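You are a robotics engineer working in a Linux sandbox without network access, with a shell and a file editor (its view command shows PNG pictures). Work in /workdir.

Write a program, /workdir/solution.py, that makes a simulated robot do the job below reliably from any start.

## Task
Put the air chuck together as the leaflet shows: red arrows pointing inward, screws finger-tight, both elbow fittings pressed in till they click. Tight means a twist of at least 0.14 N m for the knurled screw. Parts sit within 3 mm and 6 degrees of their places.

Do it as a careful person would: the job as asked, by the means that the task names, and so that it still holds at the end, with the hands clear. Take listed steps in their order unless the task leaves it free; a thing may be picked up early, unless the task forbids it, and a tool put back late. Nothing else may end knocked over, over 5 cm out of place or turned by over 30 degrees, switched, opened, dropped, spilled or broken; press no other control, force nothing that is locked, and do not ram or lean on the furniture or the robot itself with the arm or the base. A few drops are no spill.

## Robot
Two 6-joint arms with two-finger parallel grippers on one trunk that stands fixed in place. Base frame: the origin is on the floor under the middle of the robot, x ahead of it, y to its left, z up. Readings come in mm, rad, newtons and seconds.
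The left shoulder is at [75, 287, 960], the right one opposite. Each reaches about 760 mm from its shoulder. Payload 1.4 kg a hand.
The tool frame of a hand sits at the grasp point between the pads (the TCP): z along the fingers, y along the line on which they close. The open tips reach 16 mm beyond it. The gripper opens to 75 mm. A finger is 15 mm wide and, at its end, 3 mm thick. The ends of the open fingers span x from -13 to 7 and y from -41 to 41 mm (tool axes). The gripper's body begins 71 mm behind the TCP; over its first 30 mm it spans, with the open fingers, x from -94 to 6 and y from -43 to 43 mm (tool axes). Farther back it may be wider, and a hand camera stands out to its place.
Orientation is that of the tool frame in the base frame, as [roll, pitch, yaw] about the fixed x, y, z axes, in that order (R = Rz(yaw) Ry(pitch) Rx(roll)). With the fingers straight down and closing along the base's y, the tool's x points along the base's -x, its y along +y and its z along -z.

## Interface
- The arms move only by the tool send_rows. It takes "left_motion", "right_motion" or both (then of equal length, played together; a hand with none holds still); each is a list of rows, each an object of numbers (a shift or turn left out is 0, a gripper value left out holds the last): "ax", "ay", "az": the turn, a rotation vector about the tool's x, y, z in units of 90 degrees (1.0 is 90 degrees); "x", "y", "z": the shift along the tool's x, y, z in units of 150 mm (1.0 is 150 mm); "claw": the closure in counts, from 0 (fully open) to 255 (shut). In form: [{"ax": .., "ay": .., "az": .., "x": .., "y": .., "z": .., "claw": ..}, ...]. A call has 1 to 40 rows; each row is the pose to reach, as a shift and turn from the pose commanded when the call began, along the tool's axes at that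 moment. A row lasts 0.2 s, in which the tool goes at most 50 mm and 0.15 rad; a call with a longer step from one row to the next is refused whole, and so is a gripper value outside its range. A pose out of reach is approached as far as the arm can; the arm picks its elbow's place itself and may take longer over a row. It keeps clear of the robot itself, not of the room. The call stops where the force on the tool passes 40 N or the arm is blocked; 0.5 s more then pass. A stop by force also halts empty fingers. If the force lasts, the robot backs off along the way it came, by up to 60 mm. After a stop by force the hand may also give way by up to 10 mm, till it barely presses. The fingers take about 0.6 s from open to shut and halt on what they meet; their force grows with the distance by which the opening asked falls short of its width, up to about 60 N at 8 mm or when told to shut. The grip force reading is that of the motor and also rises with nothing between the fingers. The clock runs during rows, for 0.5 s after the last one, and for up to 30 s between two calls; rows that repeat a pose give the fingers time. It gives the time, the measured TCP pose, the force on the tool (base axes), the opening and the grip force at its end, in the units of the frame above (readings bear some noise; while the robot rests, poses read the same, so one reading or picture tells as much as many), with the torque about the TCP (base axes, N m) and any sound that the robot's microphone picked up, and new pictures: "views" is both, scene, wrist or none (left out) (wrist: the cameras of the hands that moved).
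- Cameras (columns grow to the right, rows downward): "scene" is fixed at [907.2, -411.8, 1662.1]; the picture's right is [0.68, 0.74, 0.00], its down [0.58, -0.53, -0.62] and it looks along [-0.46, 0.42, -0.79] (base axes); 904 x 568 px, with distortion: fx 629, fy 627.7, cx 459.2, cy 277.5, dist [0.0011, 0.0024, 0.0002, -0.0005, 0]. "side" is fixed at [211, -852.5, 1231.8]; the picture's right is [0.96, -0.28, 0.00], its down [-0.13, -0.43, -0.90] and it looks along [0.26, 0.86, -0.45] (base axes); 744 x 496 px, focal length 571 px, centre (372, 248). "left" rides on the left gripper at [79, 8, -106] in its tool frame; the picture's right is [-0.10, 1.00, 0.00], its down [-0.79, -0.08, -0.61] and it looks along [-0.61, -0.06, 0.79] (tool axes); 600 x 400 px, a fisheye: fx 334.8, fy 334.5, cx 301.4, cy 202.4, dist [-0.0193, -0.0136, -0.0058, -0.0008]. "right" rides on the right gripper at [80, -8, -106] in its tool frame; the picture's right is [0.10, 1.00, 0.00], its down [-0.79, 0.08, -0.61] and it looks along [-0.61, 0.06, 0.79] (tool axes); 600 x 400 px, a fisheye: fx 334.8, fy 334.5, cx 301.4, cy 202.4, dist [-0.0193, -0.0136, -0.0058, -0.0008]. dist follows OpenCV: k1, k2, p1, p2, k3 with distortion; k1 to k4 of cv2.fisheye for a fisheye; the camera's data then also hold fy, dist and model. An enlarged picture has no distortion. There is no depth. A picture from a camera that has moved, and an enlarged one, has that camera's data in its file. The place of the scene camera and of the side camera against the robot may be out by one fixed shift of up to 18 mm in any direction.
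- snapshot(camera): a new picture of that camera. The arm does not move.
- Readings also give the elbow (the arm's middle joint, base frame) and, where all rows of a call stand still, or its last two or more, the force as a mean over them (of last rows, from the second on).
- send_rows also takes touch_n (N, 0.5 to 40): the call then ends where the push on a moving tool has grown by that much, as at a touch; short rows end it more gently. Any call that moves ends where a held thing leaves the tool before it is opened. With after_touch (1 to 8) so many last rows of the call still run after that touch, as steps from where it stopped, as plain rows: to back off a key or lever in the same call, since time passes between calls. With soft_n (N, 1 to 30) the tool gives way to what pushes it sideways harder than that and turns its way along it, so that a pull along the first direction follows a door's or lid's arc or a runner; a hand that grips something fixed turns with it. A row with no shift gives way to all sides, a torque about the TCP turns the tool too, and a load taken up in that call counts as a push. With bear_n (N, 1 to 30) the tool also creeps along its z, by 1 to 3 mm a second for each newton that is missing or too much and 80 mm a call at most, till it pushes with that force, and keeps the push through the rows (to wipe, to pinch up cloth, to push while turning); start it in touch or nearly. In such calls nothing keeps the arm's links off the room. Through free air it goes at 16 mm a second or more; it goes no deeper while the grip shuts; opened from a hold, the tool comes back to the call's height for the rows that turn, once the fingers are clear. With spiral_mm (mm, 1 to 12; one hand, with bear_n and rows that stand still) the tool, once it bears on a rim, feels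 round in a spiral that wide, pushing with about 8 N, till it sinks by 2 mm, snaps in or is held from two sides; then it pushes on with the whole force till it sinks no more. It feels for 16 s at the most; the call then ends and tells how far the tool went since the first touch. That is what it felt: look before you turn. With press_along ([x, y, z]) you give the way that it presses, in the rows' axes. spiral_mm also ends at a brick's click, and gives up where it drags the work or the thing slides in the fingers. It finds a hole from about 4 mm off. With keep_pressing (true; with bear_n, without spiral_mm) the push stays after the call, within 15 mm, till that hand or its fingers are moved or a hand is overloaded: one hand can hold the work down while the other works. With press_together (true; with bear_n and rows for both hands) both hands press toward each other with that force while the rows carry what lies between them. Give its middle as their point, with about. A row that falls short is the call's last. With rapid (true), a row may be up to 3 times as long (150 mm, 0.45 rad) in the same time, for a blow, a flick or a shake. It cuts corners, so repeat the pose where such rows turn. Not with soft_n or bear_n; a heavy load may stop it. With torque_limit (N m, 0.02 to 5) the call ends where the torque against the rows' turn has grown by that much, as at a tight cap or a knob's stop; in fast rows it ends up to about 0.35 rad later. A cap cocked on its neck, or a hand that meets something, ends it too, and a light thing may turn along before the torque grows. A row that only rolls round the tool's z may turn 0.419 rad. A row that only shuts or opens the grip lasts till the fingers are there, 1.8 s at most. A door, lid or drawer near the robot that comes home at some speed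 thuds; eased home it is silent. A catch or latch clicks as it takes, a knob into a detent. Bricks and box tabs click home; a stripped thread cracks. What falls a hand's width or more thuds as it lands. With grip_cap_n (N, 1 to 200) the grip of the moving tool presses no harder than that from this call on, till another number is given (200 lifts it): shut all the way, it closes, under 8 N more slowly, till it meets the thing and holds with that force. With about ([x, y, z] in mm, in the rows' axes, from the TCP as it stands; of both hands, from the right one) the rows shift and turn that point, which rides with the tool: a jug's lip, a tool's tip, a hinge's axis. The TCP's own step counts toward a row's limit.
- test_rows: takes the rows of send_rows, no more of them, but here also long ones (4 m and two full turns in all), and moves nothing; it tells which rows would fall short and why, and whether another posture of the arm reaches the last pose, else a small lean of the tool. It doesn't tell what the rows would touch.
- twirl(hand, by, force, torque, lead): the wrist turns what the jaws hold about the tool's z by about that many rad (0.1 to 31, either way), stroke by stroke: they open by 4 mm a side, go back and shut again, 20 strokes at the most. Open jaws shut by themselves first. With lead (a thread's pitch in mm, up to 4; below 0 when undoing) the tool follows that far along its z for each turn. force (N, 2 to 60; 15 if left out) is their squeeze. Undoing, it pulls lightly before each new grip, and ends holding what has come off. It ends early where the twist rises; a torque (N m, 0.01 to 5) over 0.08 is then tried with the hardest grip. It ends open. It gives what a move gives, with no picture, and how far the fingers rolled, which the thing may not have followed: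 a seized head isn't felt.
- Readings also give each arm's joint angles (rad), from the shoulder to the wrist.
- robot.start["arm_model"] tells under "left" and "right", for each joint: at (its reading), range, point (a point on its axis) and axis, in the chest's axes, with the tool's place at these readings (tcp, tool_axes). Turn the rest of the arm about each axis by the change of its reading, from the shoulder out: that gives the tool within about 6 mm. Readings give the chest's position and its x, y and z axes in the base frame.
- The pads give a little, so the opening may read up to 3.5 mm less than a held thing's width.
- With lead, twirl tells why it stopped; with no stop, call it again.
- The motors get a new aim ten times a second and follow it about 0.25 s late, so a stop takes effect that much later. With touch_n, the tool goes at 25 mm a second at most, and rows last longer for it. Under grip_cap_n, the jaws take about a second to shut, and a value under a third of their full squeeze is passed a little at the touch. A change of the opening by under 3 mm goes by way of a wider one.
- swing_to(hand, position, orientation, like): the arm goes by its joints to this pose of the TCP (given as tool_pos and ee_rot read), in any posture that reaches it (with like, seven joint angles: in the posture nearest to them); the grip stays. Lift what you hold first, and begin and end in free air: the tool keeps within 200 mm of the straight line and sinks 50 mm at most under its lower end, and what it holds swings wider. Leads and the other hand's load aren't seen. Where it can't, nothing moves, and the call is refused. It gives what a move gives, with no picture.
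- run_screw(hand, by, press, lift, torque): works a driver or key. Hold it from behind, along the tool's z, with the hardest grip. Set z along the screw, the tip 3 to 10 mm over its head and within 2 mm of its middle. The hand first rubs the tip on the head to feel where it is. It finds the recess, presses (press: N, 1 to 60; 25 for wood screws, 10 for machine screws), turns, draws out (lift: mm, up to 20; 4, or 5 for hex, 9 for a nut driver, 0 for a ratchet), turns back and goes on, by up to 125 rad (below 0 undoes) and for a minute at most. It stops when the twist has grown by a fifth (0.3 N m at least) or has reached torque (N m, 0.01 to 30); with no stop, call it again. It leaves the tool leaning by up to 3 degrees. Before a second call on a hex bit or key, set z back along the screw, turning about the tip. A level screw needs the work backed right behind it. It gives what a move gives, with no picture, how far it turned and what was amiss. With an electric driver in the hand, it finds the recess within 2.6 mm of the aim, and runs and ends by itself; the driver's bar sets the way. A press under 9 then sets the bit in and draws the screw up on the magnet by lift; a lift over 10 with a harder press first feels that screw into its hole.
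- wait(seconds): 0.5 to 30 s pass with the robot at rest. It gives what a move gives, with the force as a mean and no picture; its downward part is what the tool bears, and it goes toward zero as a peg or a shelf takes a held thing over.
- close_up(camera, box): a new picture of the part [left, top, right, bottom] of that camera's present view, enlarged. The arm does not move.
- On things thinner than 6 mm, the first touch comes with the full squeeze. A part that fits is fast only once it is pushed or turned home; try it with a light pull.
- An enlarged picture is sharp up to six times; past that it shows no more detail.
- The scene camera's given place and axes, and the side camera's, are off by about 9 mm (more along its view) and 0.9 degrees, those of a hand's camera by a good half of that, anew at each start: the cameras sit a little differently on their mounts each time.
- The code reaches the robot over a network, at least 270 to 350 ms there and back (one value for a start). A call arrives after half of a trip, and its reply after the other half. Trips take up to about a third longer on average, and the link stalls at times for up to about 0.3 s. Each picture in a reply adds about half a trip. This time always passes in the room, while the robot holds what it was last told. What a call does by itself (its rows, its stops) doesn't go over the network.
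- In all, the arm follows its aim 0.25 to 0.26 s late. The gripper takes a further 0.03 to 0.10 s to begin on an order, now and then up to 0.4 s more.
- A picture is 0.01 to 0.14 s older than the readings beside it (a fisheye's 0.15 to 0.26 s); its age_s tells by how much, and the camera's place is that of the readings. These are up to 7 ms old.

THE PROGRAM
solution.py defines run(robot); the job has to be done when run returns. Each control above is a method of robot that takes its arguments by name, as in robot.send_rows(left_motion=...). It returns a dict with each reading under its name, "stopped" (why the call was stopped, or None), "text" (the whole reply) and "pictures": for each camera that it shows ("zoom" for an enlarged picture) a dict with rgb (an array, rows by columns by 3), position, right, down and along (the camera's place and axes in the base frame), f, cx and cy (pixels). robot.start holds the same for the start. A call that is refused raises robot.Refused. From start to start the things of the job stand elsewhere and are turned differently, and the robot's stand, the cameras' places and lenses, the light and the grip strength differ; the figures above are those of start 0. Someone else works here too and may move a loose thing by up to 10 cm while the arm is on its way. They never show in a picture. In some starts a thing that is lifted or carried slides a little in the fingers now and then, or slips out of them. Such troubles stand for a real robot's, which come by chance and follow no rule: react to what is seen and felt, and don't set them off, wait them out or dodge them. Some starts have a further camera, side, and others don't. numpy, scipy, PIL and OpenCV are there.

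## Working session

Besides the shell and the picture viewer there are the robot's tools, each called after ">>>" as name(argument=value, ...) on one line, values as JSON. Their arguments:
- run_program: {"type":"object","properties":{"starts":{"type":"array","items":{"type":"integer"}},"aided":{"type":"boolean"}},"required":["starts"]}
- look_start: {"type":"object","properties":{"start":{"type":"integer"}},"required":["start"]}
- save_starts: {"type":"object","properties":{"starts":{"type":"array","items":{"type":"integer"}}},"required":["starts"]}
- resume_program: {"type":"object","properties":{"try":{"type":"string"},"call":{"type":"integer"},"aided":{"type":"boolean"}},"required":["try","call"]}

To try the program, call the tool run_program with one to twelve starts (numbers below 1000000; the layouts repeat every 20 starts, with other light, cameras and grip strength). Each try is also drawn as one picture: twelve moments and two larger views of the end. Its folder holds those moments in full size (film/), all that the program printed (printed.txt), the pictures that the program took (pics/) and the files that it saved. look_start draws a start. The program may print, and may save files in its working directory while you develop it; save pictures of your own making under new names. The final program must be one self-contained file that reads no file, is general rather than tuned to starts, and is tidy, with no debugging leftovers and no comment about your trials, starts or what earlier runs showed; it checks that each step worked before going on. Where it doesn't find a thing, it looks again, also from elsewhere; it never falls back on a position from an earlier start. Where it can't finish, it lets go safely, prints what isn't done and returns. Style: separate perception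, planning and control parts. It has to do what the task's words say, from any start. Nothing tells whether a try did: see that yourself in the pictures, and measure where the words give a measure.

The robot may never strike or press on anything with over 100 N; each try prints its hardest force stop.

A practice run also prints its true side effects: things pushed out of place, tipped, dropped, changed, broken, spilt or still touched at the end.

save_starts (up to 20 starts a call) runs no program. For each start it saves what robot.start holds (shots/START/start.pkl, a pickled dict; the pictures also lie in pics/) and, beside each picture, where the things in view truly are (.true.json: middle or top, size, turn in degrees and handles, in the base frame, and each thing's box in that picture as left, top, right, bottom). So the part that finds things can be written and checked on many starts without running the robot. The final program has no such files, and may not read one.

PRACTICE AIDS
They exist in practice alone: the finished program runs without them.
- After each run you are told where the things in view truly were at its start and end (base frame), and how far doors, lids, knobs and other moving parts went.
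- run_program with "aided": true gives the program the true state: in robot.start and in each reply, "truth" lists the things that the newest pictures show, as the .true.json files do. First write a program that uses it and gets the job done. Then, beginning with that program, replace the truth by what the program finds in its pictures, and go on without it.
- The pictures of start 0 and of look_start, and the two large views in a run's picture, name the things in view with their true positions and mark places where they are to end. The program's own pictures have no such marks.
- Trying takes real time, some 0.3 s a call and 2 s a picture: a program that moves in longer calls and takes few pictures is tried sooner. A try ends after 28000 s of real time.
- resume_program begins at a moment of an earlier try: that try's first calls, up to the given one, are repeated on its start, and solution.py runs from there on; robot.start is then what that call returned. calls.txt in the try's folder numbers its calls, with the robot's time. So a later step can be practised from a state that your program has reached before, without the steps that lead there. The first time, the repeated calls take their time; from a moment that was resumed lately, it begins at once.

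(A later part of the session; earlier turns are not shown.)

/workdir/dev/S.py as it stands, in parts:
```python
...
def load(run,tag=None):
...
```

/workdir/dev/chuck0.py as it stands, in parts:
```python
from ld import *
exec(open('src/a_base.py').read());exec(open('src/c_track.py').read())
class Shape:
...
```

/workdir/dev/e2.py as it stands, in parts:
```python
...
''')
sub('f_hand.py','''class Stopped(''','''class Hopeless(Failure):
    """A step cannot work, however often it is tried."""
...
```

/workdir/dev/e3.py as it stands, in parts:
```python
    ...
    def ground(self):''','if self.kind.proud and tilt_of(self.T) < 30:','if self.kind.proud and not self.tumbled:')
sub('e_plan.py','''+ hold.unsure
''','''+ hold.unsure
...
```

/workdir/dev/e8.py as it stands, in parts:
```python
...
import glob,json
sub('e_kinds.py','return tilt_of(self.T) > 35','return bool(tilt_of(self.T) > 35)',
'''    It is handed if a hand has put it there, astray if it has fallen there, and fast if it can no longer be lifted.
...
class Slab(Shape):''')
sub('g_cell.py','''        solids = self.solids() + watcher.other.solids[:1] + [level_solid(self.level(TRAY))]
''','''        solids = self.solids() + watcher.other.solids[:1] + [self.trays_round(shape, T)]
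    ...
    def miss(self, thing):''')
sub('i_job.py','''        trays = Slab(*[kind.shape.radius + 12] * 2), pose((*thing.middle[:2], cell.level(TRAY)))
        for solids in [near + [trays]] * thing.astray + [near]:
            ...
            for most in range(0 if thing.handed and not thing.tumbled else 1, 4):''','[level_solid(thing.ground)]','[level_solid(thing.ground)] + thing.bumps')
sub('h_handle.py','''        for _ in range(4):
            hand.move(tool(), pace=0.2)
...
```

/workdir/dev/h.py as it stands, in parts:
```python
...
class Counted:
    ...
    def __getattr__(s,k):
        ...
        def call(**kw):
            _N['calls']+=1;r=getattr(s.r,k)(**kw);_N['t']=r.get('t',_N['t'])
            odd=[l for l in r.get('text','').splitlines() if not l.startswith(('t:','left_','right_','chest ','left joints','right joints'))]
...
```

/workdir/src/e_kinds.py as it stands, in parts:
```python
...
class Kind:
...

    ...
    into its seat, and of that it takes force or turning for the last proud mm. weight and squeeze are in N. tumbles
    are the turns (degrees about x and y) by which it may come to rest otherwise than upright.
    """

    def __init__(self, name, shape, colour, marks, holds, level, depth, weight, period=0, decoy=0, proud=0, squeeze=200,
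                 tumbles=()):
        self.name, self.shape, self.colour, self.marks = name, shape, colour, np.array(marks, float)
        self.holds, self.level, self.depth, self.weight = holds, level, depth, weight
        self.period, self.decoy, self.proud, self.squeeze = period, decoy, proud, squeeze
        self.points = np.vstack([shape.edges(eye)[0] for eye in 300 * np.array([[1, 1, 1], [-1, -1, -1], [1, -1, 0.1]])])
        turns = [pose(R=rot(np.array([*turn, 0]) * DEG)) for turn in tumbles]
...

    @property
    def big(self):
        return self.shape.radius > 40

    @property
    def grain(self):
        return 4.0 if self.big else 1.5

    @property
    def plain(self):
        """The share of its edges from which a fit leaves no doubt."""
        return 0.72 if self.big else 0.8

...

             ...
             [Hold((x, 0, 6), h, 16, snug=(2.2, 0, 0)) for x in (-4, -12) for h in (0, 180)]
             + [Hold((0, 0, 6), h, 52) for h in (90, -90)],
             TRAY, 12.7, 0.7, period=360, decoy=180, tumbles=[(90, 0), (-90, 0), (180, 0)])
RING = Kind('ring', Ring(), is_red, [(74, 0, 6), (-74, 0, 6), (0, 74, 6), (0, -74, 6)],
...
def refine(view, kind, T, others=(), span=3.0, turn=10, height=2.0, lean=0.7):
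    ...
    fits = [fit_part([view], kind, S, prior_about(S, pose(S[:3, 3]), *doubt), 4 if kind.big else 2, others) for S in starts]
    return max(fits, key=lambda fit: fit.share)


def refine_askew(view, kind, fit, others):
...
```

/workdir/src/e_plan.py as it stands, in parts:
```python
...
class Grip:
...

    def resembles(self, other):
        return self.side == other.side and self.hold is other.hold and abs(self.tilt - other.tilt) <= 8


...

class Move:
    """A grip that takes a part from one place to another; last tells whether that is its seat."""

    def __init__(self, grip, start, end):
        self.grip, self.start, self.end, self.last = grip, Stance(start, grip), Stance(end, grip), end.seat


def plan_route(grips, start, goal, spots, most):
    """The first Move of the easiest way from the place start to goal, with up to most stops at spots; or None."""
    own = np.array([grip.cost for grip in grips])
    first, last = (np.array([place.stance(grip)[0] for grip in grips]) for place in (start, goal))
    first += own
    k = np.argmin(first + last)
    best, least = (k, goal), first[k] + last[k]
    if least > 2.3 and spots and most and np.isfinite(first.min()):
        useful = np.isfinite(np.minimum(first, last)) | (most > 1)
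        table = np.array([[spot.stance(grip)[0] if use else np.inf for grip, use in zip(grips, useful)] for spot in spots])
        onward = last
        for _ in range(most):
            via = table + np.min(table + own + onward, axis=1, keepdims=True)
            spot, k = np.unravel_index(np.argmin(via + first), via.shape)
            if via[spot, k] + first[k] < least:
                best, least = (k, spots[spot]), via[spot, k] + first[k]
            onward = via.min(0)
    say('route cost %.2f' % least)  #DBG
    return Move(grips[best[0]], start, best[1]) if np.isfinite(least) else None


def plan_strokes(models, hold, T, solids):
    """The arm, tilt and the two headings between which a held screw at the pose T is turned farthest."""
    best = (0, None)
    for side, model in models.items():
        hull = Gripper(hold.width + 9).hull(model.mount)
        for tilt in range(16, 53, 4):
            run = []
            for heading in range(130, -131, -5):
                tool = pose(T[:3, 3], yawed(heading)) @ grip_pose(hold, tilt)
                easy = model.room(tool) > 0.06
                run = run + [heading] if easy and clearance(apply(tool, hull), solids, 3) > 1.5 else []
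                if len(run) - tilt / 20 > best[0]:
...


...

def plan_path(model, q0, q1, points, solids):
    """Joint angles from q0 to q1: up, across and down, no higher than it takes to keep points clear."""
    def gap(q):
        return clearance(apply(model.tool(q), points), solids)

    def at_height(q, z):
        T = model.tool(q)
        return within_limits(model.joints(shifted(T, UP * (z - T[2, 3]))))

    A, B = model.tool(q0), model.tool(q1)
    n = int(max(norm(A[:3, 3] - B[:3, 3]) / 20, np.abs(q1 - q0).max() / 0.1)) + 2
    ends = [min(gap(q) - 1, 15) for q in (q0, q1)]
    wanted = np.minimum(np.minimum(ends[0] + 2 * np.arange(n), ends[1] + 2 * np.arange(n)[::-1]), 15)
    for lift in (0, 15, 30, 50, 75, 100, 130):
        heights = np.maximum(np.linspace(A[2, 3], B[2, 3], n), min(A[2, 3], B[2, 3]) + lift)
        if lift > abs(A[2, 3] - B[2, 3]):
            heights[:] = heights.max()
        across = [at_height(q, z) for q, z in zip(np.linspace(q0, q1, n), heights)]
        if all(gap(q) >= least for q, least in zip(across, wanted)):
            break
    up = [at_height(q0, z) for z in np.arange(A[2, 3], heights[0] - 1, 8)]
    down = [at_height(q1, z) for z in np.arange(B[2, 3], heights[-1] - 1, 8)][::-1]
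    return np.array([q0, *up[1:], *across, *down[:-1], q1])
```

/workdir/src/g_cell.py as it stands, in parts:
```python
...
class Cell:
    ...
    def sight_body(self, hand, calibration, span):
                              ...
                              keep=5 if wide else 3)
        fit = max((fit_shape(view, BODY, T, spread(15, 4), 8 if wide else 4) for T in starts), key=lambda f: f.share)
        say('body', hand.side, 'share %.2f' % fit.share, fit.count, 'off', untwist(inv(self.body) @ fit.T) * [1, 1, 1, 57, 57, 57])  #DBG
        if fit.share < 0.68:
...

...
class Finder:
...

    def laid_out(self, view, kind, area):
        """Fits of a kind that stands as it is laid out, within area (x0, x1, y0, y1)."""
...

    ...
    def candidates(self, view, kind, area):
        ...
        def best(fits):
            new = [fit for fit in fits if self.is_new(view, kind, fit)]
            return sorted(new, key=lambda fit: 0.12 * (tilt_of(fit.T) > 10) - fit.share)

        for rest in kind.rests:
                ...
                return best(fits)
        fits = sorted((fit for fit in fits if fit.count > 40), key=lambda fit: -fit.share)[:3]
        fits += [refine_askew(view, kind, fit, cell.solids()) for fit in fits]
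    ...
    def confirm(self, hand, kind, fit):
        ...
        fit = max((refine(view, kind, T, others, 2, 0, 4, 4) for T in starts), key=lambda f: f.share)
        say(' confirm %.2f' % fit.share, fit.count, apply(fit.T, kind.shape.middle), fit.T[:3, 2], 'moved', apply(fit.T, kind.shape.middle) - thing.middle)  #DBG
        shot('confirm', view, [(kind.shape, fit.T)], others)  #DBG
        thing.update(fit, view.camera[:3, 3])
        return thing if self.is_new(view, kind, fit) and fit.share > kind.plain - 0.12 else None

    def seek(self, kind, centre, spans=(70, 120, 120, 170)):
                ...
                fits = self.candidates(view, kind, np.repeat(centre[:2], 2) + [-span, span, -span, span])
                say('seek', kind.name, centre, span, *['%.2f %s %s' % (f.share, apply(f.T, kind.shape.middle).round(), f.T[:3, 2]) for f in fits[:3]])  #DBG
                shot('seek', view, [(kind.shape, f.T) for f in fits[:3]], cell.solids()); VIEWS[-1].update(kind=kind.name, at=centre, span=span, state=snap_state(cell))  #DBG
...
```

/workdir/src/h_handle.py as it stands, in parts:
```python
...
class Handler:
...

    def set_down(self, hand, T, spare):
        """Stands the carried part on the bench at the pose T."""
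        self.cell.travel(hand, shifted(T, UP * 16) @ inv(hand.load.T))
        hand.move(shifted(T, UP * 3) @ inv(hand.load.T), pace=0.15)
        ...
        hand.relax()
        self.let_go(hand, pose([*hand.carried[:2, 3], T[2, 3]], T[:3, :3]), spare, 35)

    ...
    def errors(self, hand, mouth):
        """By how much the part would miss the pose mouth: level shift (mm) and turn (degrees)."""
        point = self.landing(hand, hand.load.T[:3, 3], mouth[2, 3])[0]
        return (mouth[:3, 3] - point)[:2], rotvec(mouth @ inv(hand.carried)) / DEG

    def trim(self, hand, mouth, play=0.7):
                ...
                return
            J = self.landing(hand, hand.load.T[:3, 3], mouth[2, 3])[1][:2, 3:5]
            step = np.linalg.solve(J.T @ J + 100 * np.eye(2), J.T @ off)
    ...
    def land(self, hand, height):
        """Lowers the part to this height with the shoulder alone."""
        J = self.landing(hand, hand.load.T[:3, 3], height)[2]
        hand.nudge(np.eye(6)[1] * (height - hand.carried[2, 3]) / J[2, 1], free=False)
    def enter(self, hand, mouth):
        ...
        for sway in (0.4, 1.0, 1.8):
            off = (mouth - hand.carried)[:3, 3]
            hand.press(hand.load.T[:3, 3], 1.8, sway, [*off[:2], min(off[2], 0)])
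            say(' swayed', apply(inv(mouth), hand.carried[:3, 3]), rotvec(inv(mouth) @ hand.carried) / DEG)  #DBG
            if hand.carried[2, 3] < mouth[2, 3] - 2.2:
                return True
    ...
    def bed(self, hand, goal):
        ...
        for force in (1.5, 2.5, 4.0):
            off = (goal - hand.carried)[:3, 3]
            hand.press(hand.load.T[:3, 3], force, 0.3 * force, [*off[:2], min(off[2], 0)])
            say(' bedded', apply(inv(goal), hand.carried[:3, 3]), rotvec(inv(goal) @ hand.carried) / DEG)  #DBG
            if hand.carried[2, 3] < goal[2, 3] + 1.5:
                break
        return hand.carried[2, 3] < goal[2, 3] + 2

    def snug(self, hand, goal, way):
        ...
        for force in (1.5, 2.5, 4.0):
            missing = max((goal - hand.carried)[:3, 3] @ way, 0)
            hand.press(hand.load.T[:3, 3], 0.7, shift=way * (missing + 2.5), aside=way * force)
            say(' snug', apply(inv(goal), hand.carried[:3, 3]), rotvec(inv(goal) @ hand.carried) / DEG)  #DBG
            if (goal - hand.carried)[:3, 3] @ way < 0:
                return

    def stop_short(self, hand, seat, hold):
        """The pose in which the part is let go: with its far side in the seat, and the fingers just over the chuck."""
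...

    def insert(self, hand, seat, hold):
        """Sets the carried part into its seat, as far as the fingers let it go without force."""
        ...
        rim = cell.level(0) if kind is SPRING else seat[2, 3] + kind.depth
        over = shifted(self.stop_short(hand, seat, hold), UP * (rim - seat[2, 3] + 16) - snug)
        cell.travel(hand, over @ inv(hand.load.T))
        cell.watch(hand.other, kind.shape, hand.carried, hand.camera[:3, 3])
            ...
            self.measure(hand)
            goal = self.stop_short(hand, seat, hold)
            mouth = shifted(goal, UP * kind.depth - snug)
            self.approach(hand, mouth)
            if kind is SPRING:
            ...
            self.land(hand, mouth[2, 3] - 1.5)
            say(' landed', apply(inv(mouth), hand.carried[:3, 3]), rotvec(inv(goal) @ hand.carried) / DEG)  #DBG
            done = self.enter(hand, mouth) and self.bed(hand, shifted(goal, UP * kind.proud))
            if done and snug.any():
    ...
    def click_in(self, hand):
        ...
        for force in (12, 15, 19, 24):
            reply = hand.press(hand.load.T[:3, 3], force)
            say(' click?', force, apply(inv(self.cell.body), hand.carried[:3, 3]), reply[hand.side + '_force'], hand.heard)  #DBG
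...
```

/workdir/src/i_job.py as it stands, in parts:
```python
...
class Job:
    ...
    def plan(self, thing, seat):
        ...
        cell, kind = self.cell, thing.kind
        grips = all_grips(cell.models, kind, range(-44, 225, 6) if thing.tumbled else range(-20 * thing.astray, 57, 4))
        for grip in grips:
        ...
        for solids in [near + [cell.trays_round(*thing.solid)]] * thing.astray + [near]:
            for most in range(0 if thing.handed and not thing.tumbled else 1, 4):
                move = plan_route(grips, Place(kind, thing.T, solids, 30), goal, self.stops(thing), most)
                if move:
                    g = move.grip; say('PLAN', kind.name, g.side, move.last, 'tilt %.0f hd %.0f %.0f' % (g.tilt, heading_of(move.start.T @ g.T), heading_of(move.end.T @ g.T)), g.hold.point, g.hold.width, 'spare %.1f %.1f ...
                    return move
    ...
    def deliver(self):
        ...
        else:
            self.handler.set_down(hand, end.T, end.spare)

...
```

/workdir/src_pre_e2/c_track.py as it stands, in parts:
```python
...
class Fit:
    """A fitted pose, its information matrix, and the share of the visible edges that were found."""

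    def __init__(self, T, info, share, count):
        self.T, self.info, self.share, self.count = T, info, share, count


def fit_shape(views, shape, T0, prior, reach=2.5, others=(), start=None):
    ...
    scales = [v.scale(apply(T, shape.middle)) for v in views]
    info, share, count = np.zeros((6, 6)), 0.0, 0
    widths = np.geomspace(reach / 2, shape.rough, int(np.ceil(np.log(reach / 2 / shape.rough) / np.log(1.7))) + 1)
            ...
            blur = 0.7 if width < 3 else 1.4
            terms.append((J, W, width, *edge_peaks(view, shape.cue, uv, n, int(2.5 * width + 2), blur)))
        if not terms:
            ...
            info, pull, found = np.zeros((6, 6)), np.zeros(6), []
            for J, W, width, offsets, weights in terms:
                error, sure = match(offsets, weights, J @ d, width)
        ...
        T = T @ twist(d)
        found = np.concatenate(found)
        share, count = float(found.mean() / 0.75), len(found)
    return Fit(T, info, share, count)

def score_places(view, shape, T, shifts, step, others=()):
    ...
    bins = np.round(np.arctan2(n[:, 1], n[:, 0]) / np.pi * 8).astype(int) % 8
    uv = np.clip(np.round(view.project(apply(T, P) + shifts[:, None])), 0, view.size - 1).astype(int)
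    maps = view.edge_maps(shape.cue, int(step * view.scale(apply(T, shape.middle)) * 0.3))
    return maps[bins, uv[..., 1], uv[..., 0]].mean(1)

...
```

```bash
cd /workdir; cat > dev/st.py <<'EOF'
import sys,re,glob
kind=sys.argv[1]
for f in sorted(glob.glob('/workdir/runs/%s*/log.txt'%sys.argv[2])):
    cur=None
    for l in open(f):
        l=re.sub(r' +',' ',l.strip()).replace('[ ','[');t=l.split()
        if len(t)<3: continue
        if t[2]=='PLAN':
            if cur: print(cur)
            cur='%s %s t%s h%s,%s %s w%s |'%(f.split('start')[1][:3],t[4][0],t[7],t[9],t[10],t[11][1:],re.search(r'\] (\S+) spare',l).group(1)) if t[3]==kind and t[5]=='True' else None
        elif cur:
            v=re.findall(r'-?\d+\.?\d*',l.split(']',1)[1])
            if t[2]=='landed': cur+=' L(%.0f %.0f %.0f)'%tuple(map(float,v[:3]))
            elif t[2] in('swayed','bedded','snug'): cur+={'swayed':'s','bedded':'b','snug':'n'}[t[2]]
            elif t[2]=='INSPECT': cur+=' => %s %s'%(v[1],' '.join('%.1f'%float(x) for x in v[3:9]));print(cur);cur=None
            elif t[2] in('FAILURE','LOST') or 'left the tool' in l: cur+=' F:'+' '.join(t[3:9])
    if cur: print(cur)
EOF
python dev/st.py slide 023 | cut -c1-170
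```

```text
100 l t40 h-90,-89 -12. w16 | L(-1 -2 6)sss L(0 -1 -0)sss L(-1 0 -0)sb => 274 -0.1 -0.7 0.8 -0.7 -0.4
100 l t48 h5,-89 -12. w16 | L(-0 -0 0)sb => 269 0.3 -0.7 1.2 -0.6 0.3
101 r t48 h-0,90 -12. w16 | L(0 -1 -1)sss L(1 1 3)ssbbb => 227 1.0 -0.2 -0.2 1.1 -2.7
101 l t48 h10,-90 -12. w16 | L(0 -1 0)ssbbb => 278 -0.2 -1.0 2.5 -0.8 2.2
102 r t48 h-0,90 -12. w16 | L(2 -1 0)sss L(0 1 -1)ssbb => 251 -0.4 -1.7 -1.0 -1.9 -0.5
102 l t48 h7,-90 -12. w16 | F:['stopped in row 9 (left hand): F:stopped in row 9 (left hand): F:slide [439.55 284.68 791.4 ] [-116.79
102 l t48 h3,-90 -12. w16 | L(2 -2 -0)sss L(5 -11 -2)sss L(13 -10 2)ssbbb F:the chuck is not recognised
102 l t48 h3,-90 -12. w16 | L(-1 -1 -8)sb => 207 -0.6 -0.7 0.7 -0.3 2.3
103 r t48 h-0,87 -12. w16 | L(-0 0 -0)sb => 295 0.3 -0.7 0.9 -0.8 0.0
103 r t40 h45,87 -12. w16 | F:['stopped in row 10 (right hand): F:stopped in row 10 (right hand): F:slide [445.63 1.95 842.46] [-125.98 17.91 F:no loose slide is found F:
104 r t48 h-0,90 -12. w16 | L(-1 -2 1)sss L(0 -2 4)sssbb => 284 0.2 -0.7 1.0 -2.3 0.8
104 l t48 h-3,-90 -12. w16 | L(1 0 2)sss L(4 1 1)sss L(1 2 4)sss L(1 -1 1)sss L(2 5 13)sss L(-0 -0 -4)sb => 264 -0.7 -0.4 0.8 -0.6 2.3
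105 l t40 h-90,-90 -12. w16 | L(0 -3 -0)sss L(-1 -1 4)sb => 256 0.1 -0.8 0.3 -0.7 -1.0
105 l t48 h3,-90 -12. w16 | L(-3 -1 -4)sbbb => 216 -0.5 -0.8 1.1 -0.4 1.6
106 r t48 h-0,90 -12. w16 | L(-1 -2 2)sss L(0 1 -3)sb => 206 0.6 -0.8 0.1 -1.1 -2.0
106 l t48 h-6,-90 -12. w16 | L(4 -5 -0)sss L(14 -14 2)sss F:the chuck is not recognised
106 l t48 h-5,-90 -12. w16 | L(-1 1 3)sbbb => 264 -0.8 -0.3 0.3 -0.1 2.1
107 l t44 h-90,-90 -12. w16 | L(-1 -0 1)sss L(0 -1 3)sss L(5 1 -0)ssbbb => 272 -0.1 -0.8 0.1 -0.7 -0.6
107 l t48 h4,-90 -12. w16 | L(2 -0 0)sss L(3 5 10)sssbbb => 269 -1.1 -0.6 -0.2 -0.2 2.5
108 r t48 h-0,89 -12. w16 | L(1 -0 1)sssbbb => 227 -0.2 -0.8 -0.6 -0.8 0.1
108 l t52 h9,-91 -12. w16 | L(1 -4 0)ssbbb => 254 -0.8 -1.0 -1.0 -1.0 2.0
109 l t40 h-90,-89 -12. w16 | L(-1 -1 1)sssb => 273 -0.1 -0.8 0.5 -0.7 -0.7
109 l t48 h11,-89 -12. w16 | L(-3 -1 -4)sbbb => 270 -0.8 -0.1 0.8 0.2 2.1
110 l t44 h30,-90 -12. w16 | L(-0 0 -1)sb => 248 0.5 -0.7 0.6 -1.3 -0.3
110 l t48 h11,-90 -12. w16 | L(16 -10 1)sss L(17 -14 2)sss F:the chuck is not recognised
110 l t48 h6,-90 -12. w16 | L(-2 -0 -2)sbbb => 269 -0.9 -0.9 -0.1 -0.8 2.6
111 r t44 h-0,90 -12. w16 | L(1 -0 -3)sbbb F:stopped in row 10 (right hand):
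111 l t48 h10,-90 -12. w16 | L(0 1 -1)sssbbb L(1 1 4)sbb => 278 -0.2 -0.9 0.4 -0.9 0.4
```

```bash
cd /workdir; python dev/st.py block 023 | sed -E 's/ => .*//' | cut -c1-150 | awk '{printf "%s%s",$0,(NR%2?"   ##   ":"\n")}'; echo; python dev/st.py spring 023 | awk '{n=gsub(/L\(/,"");c[$2" "substr($4,index($4,",")+1,2)]=c[$2" "substr($4,index($4,",")+1,2)]" "n} END{for(k in c)print k,":",c[k]}'
```

```text
100 r t40 h3,1 0. w12 | L(2 -0 5)sb   ##   100 r t40 h88,1 0. w24 | L(-1 -1 -1)sb
100 r t28 h-86,1 0. w24 | L(0 -1 2)sb   ##   100 r t24 h-3,1 0. w12 | L(-0 0 1)sb
101 r t40 h9,-0 0. w12 | L(0 -0 -0)sb   ##   101 r t40 h-85,-0 0. w24 | L(-1 1 3)sb
101 r t28 h100,-0 0. w24 | L(-2 1 1)sss L(1 -0 1)sb   ##   101 r t24 h2,-0 0. w12 | L(1 1 2)sb
103 r t40 h10,-3 0. w12 | L(1 -0 1)sss L(1 -1 0)sss L(-1 0 -2)sb   ##   103 r t40 h92,-3 0. w24 | L(-0 2 0)sss L(1 -0 -3)sb
103 r t28 h-82,-3 0. w24 | L(-0 -2 2)sb   ##   103 r t24 h1,-3 0. w12 | L(-1 -0 -5)sb
104 r t40 h2,-0 0. w12 | L(0 0 0)sb   ##   104 r t40 h88,-0 0. w24 | L(0 2 4)sb
104 r t28 h-86,-0 0. w24 | L(-0 1 -0)sss L(1 1 -2)sb   ##   104 r t24 h-3,-0 0. w12 | L(0 0 -4)sb
105 r t40 h4,0 0. w12 | L(1 1 6)sb   ##   105 r t40 h89,0 0. w24 | L(-1 3 9)sb
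105 r t28 h-83,0 0. w24 | L(0 1 -0)sb   ##   105 r t24 h-1,0 0. w12 | L(1 1 5)sb
106 r t40 h7,-0 0. w12 | L(1 0 5)sb   ##   106 r t40 h91,-0 0. w24 | L(-1 -0 -3)sb
106 r t28 h100,-0 0. w24 | L(-0 1 3)sb   ##   106 r t24 h2,-0 0. w12 | L(-0 0 0)sb
107 r t44 h-8,0 0. w12 | L(0 -0 -1)sb   ##   107 r t40 h90,0 0. w24 | L(-3 5 8)sss L(0 -1 -4)sb
107 r t28 h86,0 0. w24 | F:the block is not where it   ##   107 r t28 h90,0 0. w24 | F:the block is not where it
107 r t28 h91,0 0. w24 | L(1 1 0)sss L(-1 3 4)sss L(0 2 3)sss L(-0 0 2)sss L(0 -0 3)sss L(0 1 3)sss F:the block does not go in   ##   107 r t28 h-82,0 0. w24 | L(-1 2 6)sb
107 r t28 h1,0 0. w12 | L(0 1 0)sb   ##   108 r t40 h12,-1 0. w12 | L(4 2 1)sss L(2 1 1)sss L(0 -0 3)sb
108 r t40 h97,-1 0. w24 | L(-1 2 3)sb   ##   108 r t28 h-77,-1 0. w24 | L(-2 2 5)sb
108 r t24 h6,-1 0. w12 | L(0 1 1)sb   ##   109 r t40 h9,1 0. w12 | L(0 1 0)sb
109 r t40 h93,1 0. w24 | L(-1 1 -2)sb   ##   109 r t28 h-78,1 0. w24 | L(-1 1 -2)sss L(-0 -0 -5)sb
109 r t28 h5,1 0. w12 | L(-1 -1 -0)ssb   ##   110 r t44 h-3,0 0. w12 | L(0 -0 4)sb

l -1 :  1 2 1 1 1 1 1 1 1 1
r 90 :  1 1 1 1 1 1 1 1
r 91 :  1 1
r 87 :  1
l -8 :  1 1 1
l -9 :  1 1 1 1 1 1 1 1 1 1 1
r 89 :  1Traceback (most recent call last):
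  File "/workdir/dev/st.py", line 12, in <module>
    v=re.findall(r'-?\d+\.?\d*',l.split(']',1)[1])
                                ~~~~~~~~~~~~~~^^^
IndexError: list index out of range
```

```bash
cd /workdir/dev; cat p1.py; cat > e9.py <<'EOF'
from ed import *
sub('c_track.py','''    """A fitted pose, its information matrix, and the share of the visible edges that were found."""

    def __init__(self, T, info, share, count):
        self.T, self.info, self.share, self.count = T, info, share, count
''','''    """A fitted pose, its information matrix, and which of the count of visible edge points were found.

    share is the share of all of them; least is that of those which run in the picture's worst direction.
    """

    def __init__(self, T, info, found, normals):
        self.T, self.info, self.count = T, info, len(found)
        self.share = float(found.sum() / max(self.count, 1) / 0.75)
        shares = np.linalg.solve(normals.T @ normals + 0.1 * np.eye(2), normals.T @ (normals * found[:, None]))
        self.least = float(np.linalg.eigvals(shares).real.min() / 0.75)
''','info, share, count = np.zeros((6, 6)), 0.0, 0','info, found, normals = np.zeros((6, 6)), [np.zeros(0)], np.zeros((0, 2))',
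'terms.append((J, W, width, *edge_peaks','terms.append((n, J, W, width, *edge_peaks','for J, W, width, offsets, weights in terms:','for _, J, W, width, offsets, weights in terms:',
'''        found = np.concatenate(found)
        share, count = float(found.mean() / 0.75), len(found)
    return Fit(T, info, share, count)''','''        normals = np.vstack([term[0] for term in terms])
    return Fit(T, info, np.concatenate(found), normals)''',
'''    uv = np.clip(np.round(view.project(apply(T, P) + shifts[:, None])), 0, view.size - 1).astype(int)
''','''    X, S = apply(inv(view.camera) @ T, P).astype(np.float32), (shifts @ view.camera[:3, :3]).astype(np.float32)
    zoom = np.float32(view.f) / np.maximum(X[:, 2] + S[:, 2:], 1)
    u, v = (np.clip((X[:, k] + S[:, k, None]) * zoom + float(view.centre[k] + 0.5), 0, int(view.size[k]) - 1).astype(np.int32)
            for k in (0, 1))
''','return maps[bins, uv[..., 1], uv[..., 0]].mean(1)','return maps.take((bins.astype(np.int32) * maps.shape[1] + v) * maps.shape[2] + u).mean(1)')
sub('g_cell.py','''            new = [fit for fit in fits if self.is_new(view, kind, fit)]
            return sorted(new, key=lambda fit: 0.12 * (tilt_of(fit.T) > 10) - fit.share)
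''','''            new = [fit for fit in fits if self.is_possible(view, kind, fit)]
            return sorted(new, key=lambda fit: 0.2 * (tilt_of(fit.T) > 10) - fit.share - fit.least)
''','''    def laid_out(self''','''    def is_possible(self, view, kind, fit):
        """Whether a new find shows edges all round, and does not lie deep in the chuck or the bench."""
        solids = self.cell.solids() + [level_solid(self.cell.level(Body.BENCH - 8))]
        sunk = distances(apply(fit.T, kind.points), solids) < -4
        return self.is_new(view, kind, fit) and fit.least > 0.65 * kind.plain - 0.05 and sunk.mean() < 0.15

    def laid_out(self''','return thing if self.is_new(view, kind, fit) and','return thing if self.is_possible(view, kind, fit) and',
"'%.2f %s %s' % (f.share,","'%.2f/%.2f %s %s' % (f.share, f.least,","say(' confirm %.2f' % fit.share,","say(' confirm %.2f/%.2f' % (fit.share, fit.least),",
'''        fits = sorted((fit for fit in fits if fit.count > 40), key=lambda fit: -fit.share)[:3]''','''        fits = sorted((fit for fit in fits if fit.count > 40), key=lambda fit: -fit.share - fit.least)[:3]''',
'''        return max(fits, key=lambda fit: fit.share)

    def candidates''','''        return max(fits, key=lambda fit: fit.share + fit.least)

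    def candidates''','for T in starts), key=lambda f: f.share)\n        say(\' confirm','for T in starts), key=lambda f: f.share + f.least)\n        say(\' confirm')
sub('e_kinds.py','''             + [Hold((0, 0, 6), h, 52) for h in (90, -90)],
             TRAY, 12.7, 0.7, period=360, decoy=180, tumbles=[(90, 0), (-90, 0), (180, 0)])''','''             + [Hold((0, -2.5 * a, 6.3), 90 * a, 52, FINGER_CORNER, 6.4, (1.2, 0, 0)) for a in (1, -1)],
             TRAY, 12.7, 0.7, period=360, decoy=180, tumbles=[(90, 0), (-90, 0), (180, 0)], foot=(17, 0, 0))''',
'''                 tumbles=()):''','''                 tumbles=(), foot=(0, 0, 0)):''','''self.squeeze = period, decoy, proud, squeeze
''','''self.squeeze, self.foot = period, decoy, proud, squeeze, foot
''','''    are the turns (degrees about x and y) by which it may come to rest otherwise than upright.
''','''    are the turns (degrees about x and y) by which it may come to rest otherwise than upright. foot is the middle of
    what enters the seat.
''')
cut('h_handle.py','    def stop_short(','    def insert(','''    def stations(self, hand, seat, hold):
        """The pose in which the part enters its seat, and that in which it is let go, with the fingers over the chuck.

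        A part that is held at one side leans, so that its far side is down already.
        """
        kind, goal = hand.load.kind, seat
        short = max(hold.short + hold.point[2] - apply(inv(hand.load.T), hold.tip)[2], 0) if hold.short else 0
        if kind is RING:
            far = apply(seat, -hold.point * [1, 1, 0])
            goal, short = turned(seat, np.cross(unit(seat[:3, 3] - far), UP) * short / (2 * norm(hold.point[:2])), far), 0
        return shifted(goal, UP * kind.depth - seat[:3, :3] @ hold.snug), shifted(goal, UP * short)

''')
sub('h_handle.py','''        over = shifted(self.stop_short(hand, seat, hold), UP * (rim - seat[2, 3] + 16) - snug)
''','''        over = shifted(self.stations(hand, seat, hold)[0], UP * (rim - seat[2, 3] - kind.depth + 16))
''','''            goal = self.stop_short(hand, seat, hold)
            mouth = shifted(goal, UP * kind.depth - snug)
''','''            mouth, goal = self.stations(hand, seat, hold)
''','''        point = self.landing(hand, hand.load.T[:3, 3], mouth[2, 3])[0]
        return (mouth[:3, 3] - point)[:2]''','''        aim = apply(mouth, hand.load.kind.foot)
        return (aim - self.landing(hand, hand.foot, aim[2])[0])[:2]''','''            J = self.landing(hand, hand.load.T[:3, 3], mouth[2, 3])[1][:2, 3:5]''','''            J = self.landing(hand, hand.foot, mouth[2, 3])[1][:2, 3:5]''',
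'''            off = (mouth - hand.carried)[:3, 3]
            hand.press(hand.load.T[:3, 3], 1.8''','''            off = hand.short_of(mouth)
            hand.press(hand.foot, 1.8''','''            if hand.carried[2, 3] < mouth[2, 3] - 2.2:''','''            if hand.short_of(mouth)[2] > 2.2:''',
'''            off = (goal - hand.carried)[:3, 3]
            hand.press(hand.load.T[:3, 3], force, 0.3''','''            off = hand.short_of(goal)
            hand.press(hand.foot, force, 0.3''','''            if hand.carried[2, 3] < goal[2, 3] + 1.5:
                break
        return hand.carried[2, 3] < goal[2, 3] + 2''','''            if hand.short_of(goal)[2] > -1.5:
                break
        return hand.short_of(goal)[2] > -2''','''max((goal - hand.carried)[:3, 3] @ way, 0)
            hand.press(hand.load.T[:3, 3], 0.7''','''max(hand.short_of(goal) @ way, 0)
            hand.press(hand.foot, 0.7''','if (goal - hand.carried)[:3, 3] @ way < 0:','if hand.short_of(goal) @ way < 0:',
'reply = hand.press(hand.load.T[:3, 3], force)','reply = hand.press(hand.foot, force)',
'J = self.landing(hand, hand.load.T[:3, 3], height)[2]','J = self.landing(hand, hand.foot, height)[2]',
'self.bed(hand, shifted(goal, UP * kind.proud))','self.bed(hand, shifted(goal, UP * kind.proud - snug))',
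"apply(inv(mouth), hand.carried[:3, 3]), rotvec(inv(goal)","-hand.short_of(mouth) @ mouth[:3, :3], rotvec(inv(goal)",
"apply(inv(mouth), hand.carried[:3, 3]), rotvec(inv(mouth)","-hand.short_of(mouth) @ mouth[:3, :3], rotvec(inv(mouth)",
'''    def set_down(self, hand, T, spare):
        """Stands the carried part on the bench at the pose T."""
''','''    def set_down(self, hand, T, spare, rest=None):
        """Stands the carried part on the bench in the pose T, from which it may topple into the pose rest."""
        rest = T if rest is None else rest
''','pose([*hand.carried[:2, 3], T[2, 3]], T[:3, :3]), spare, 35)','shifted(rest, (hand.carried - T)[:3, 3] * [1, 1, 0]), spare, 35)')
sub('f_hand.py','''    @property
    def solids(self):''','''    @property
    def foot(self):
        """The carried part's foot, in the tool's frame."""
        return apply(self.load.T, self.load.kind.foot)

    def short_of(self, T):
        """The way from the carried part's foot to where it would be in the pose T."""
        return apply(T, self.load.kind.foot) - apply(self.T, self.foot)

    @property
    def solids(self):''')
cut('e_plan.py','class Move:','def plan_strokes','''class Move:
    """A grip that takes a part from one place to another; last tells whether that is its seat.

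    The hand arrives as if it held the part by the grip as_if. If that is another, the part leans and is left to topple.
    """

    def __init__(self, kind, grip, start, end, as_if):
        self.grip, self.start, self.end, self.last = grip, Stance(start, grip), Stance(end, as_if), end.seat
        leaning = self.end.T @ as_if.T @ inv(grip.T)
        lows = [apply(T, kind.points)[:, 2].min() for T in (self.end.T, leaning)]
        self.arrival = shifted(leaning, UP * (lows[0] - lows[1]))


def plan_route(kind, grips, start, goal, spots, most, topple=0):
    """The first Move of the easiest way from the place start to goal, with up to most stops at spots; or None.

    At a stop, the part may be let go leaning by up to topple degrees.
    """
    own = np.array([grip.cost for grip in grips])
    first, last = (np.array([place.stance(grip)[0] for grip in grips]) for place in (start, goal))
    first += own
    k = np.argmin(first + last)
    best, least = (grips[k], start, goal, grips[k]), first[k] + last[k]
    if least > 2.3 and spots and most and np.isfinite(first.min()):
        useful = np.isfinite(np.minimum(first, last)) | (most > 1)
        table = np.array([[spot.stance(grip)[0] if use else np.inf for grip, use in zip(grips, useful)] for spot in spots])
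        lean = np.array([[abs(a.tilt - b.tilt) / 20 if a.resembles(b, topple) else np.inf for a in grips] for b in grips])
        arrive, onward = np.array([np.min(costs + lean, axis=1) for costs in table]), last
        for _ in range(most):
            via = arrive + np.min(table + own + onward, axis=1, keepdims=True)
            spot, k = np.unravel_index(np.argmin(via + first), via.shape)
            if via[spot, k] + first[k] < least:
                best, least = (grips[k], start, spots[spot], grips[np.argmin(table[spot] + lean[k])]), via[spot, k] + first[k]
            onward = via.min(0)
    say('route cost %.2f' % least)  #DBG
    return Move(kind, *best) if np.isfinite(least) else None


''')
sub('e_plan.py','''    def resembles(self, other):
        return self.side == other.side and self.hold is other.hold and abs(self.tilt - other.tilt) <= 8''','''    def resembles(self, other, within=8):
        return self.side == other.side and self.hold is other.hold and abs(self.tilt - other.tilt) <= within''')
cut('e_plan.py','def plan_path(',None,'''def plan_path(model, q0, q1, points, solids):
    """Joint angles from q0 to q1, over an arch that is nowhere higher than it takes to keep points clear."""
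    def gap(q):
        return clearance(apply(model.tool(q), points), solids)

    def at_height(q, z):
        T = model.tool(q)
        return within_limits(model.joints(shifted(T, UP * (z - T[2, 3]))))

    A, B = model.tool(q0), model.tool(q1)
    n = int(max(norm(A[:3, 3] - B[:3, 3]) / 20, np.abs(q1 - q0).max() / 0.1)) + 2
    ends, steps, line = [min(gap(q) - 1, 15) for q in (q0, q1)], np.arange(n), np.linspace(q0, q1, n)
    wanted = np.minimum(np.minimum(ends[0] + 4 * steps, ends[1] + 4 * steps[::-1]), 15)
    heights = np.linspace(A[2, 3], B[2, 3], n)
    for k in steps:
        for _ in range(20):
            if gap(at_height(line[k], heights[k])) < wanted[k]:
                heights[k] += 7
    heights = np.minimum(np.maximum.accumulate(heights), np.maximum.accumulate(heights[::-1])[::-1])
    heights = np.max(heights - 12 * np.maximum(np.abs(steps - steps[:, None]) - 1, 0), axis=1)
    up = [at_height(q0, z) for z in np.arange(A[2, 3], heights[0] - 1, 8)]
    down = [at_height(q1, z) for z in np.arange(B[2, 3], heights[-1] - 1, 8)][::-1]
    return np.array([q0, *up[1:], *map(at_height, line, heights), *down[:-1], q1])
''')
sub('e_plan.py','''        for _ in range(20):
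            if gap(at_height(line[k], heights[k])) < wanted[k]:
                heights[k] += 7
''','''        while heights[k] < min(A[2, 3], B[2, 3]) + 140 and gap(at_height(line[k], heights[k])) < wanted[k]:
            heights[k] += 7
''')
sub('i_job.py','range(-44, 225, 6) if thing.tumbled','range(-122, 233, 6) if thing.tumbled',
'''move = plan_route(grips, Place(kind, thing.T, solids, 30), goal, self.stops(thing), most)''','''start = Place(kind, thing.T, solids, 30)
                move = plan_route(kind, grips, start, goal, self.stops(thing), most, 18 * thing.tumbled)''',
'self.handler.set_down(hand, end.T, end.spare)','self.handler.set_down(hand, self.move.arrival, end.spare, end.T)',
"move.end.T[:3, 2].round(1))  #DBG","move.arrival[:3, 2].round(1))  #DBG",
'''            for most in range(0 if thing.handed and not thing.tumbled else 1, 4):''','''            for most in (3,) if thing.tumbled else (0, 1, 2)[not thing.handed:]:''')
s=open('h.py').read()
s=s.replace("            _N['calls']+=1;","            if _time.time()-_N['t0']>LIMIT: raise RuntimeError('real time is up')\n            _N['calls']+=1;")+'LIMIT=3000\n'
open('h.py','w').write(s)
EOF
python e9.py
```

```text
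from S import *
say=lambda *a,**k:print(*a,end=' ')
st=pickle.load(open('/workdir/shots/0/start.pkl','rb'))
M={s:ArmModel(s,inv(read_pose(st,s))@camera_pose(st['pictures'][s])) for s in('left','right')}
B=flat(564,1,804);body=[(Body(),B)]
G=dict(spring=[flat(*p,-49) for p in Body.POCKETS],piston=[flat(0,0,-29)],slide=[flat(0,41,-12.7,90),flat(0,-41,-12.7,-90)],ring=[flat(0,0,-6)],cover=[flat(0,0,0)],
 screw=[flat(*p,-7) for p in Body.SCREW_HOLES],block=[flat(0,0,0,a)@flat(42,0,5) for a in(0,90,180,270)],elbow=[flat(*p,-30) for p in Body.PORTS])
for start in map(int,sys.argv[1:]):
    tr=json.load(open(f'/workdir/shots/{start}/pics/000_scene.true.json'))['things'];loose=[]
    for t in tr:
        k=[k for k in KINDS if k.name==t['name'].split()[-1]]
        if k: loose.append(Thing(k[0],flat(*t['centre'][:2],t['foot_top_z'][0],t['yaw']+(90 if k[0] is COVER else 0))))
    bl=[t for t in loose if t.kind is BLOCK]
    for i in(1.1,2.2): loose.append(Thing(ELBOW,shifted(bl[-1].T,(bl[-1].T-bl[-2].T)[:3,3]*i)))
    fitted=[]
    for k in(SPRING,PISTON,SLIDE,RING,COVER,SCREW,BLOCK,ELBOW):
        grips=all_grips(M,k,range(0,57,4))
        for g in G[k.name]:
            th=[t for t in loose if t.kind is k][0];loose.remove(th);T=th.T
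            for leg in range(3):
                t0=time.time();near=[t.solid for t in loose]+body+fitted
                spots=[] if k in(SCREW,ELBOW) or k.big else [Place(k,flat(385,0,740,a),near+[level_solid(740),(Slab(999,110),flat(0,0,758))],30) for a in range(0,k.period or 1,15)]
                m=plan_route(grips,Place(k,T,near+[level_solid(max(T[2,3],758 if k is SCREW else 0))],30),Place(k,B@g,near,k.depth+(55 if k is SPRING else 14),True),spots,2)
                if not m: print(k.name,g[:2,3],'NONE');break
                gr=m.grip;print(k.name,g[:2,3].round(),gr.side,m.last,'tilt %.0f hd %.0f %.0f'%(180-tilt_of(gr.T),heading_of(m.start.T@gr.T),heading_of(m.end.T@gr.T)),gr.hold.point.round(),gr.hold.width,'spare %.1f %.1f'%(m.start.spare,m.end.spare),'room %.2f %.2f'%(gr.model.room(m.start.T@gr.T),gr.model.room(m.end.T@gr.T)),'%.1fs'%(time.time()-t0))
                T=m.end.T
                if m.last: break
            if k is SCREW: t0=time.time();print('  strokes',plan_strokes(M,Hold((0,0,23),0,20),B@g,near),'%.1f'%(time.time()-t0))
            fitted.append((k.shape,B@g))
```

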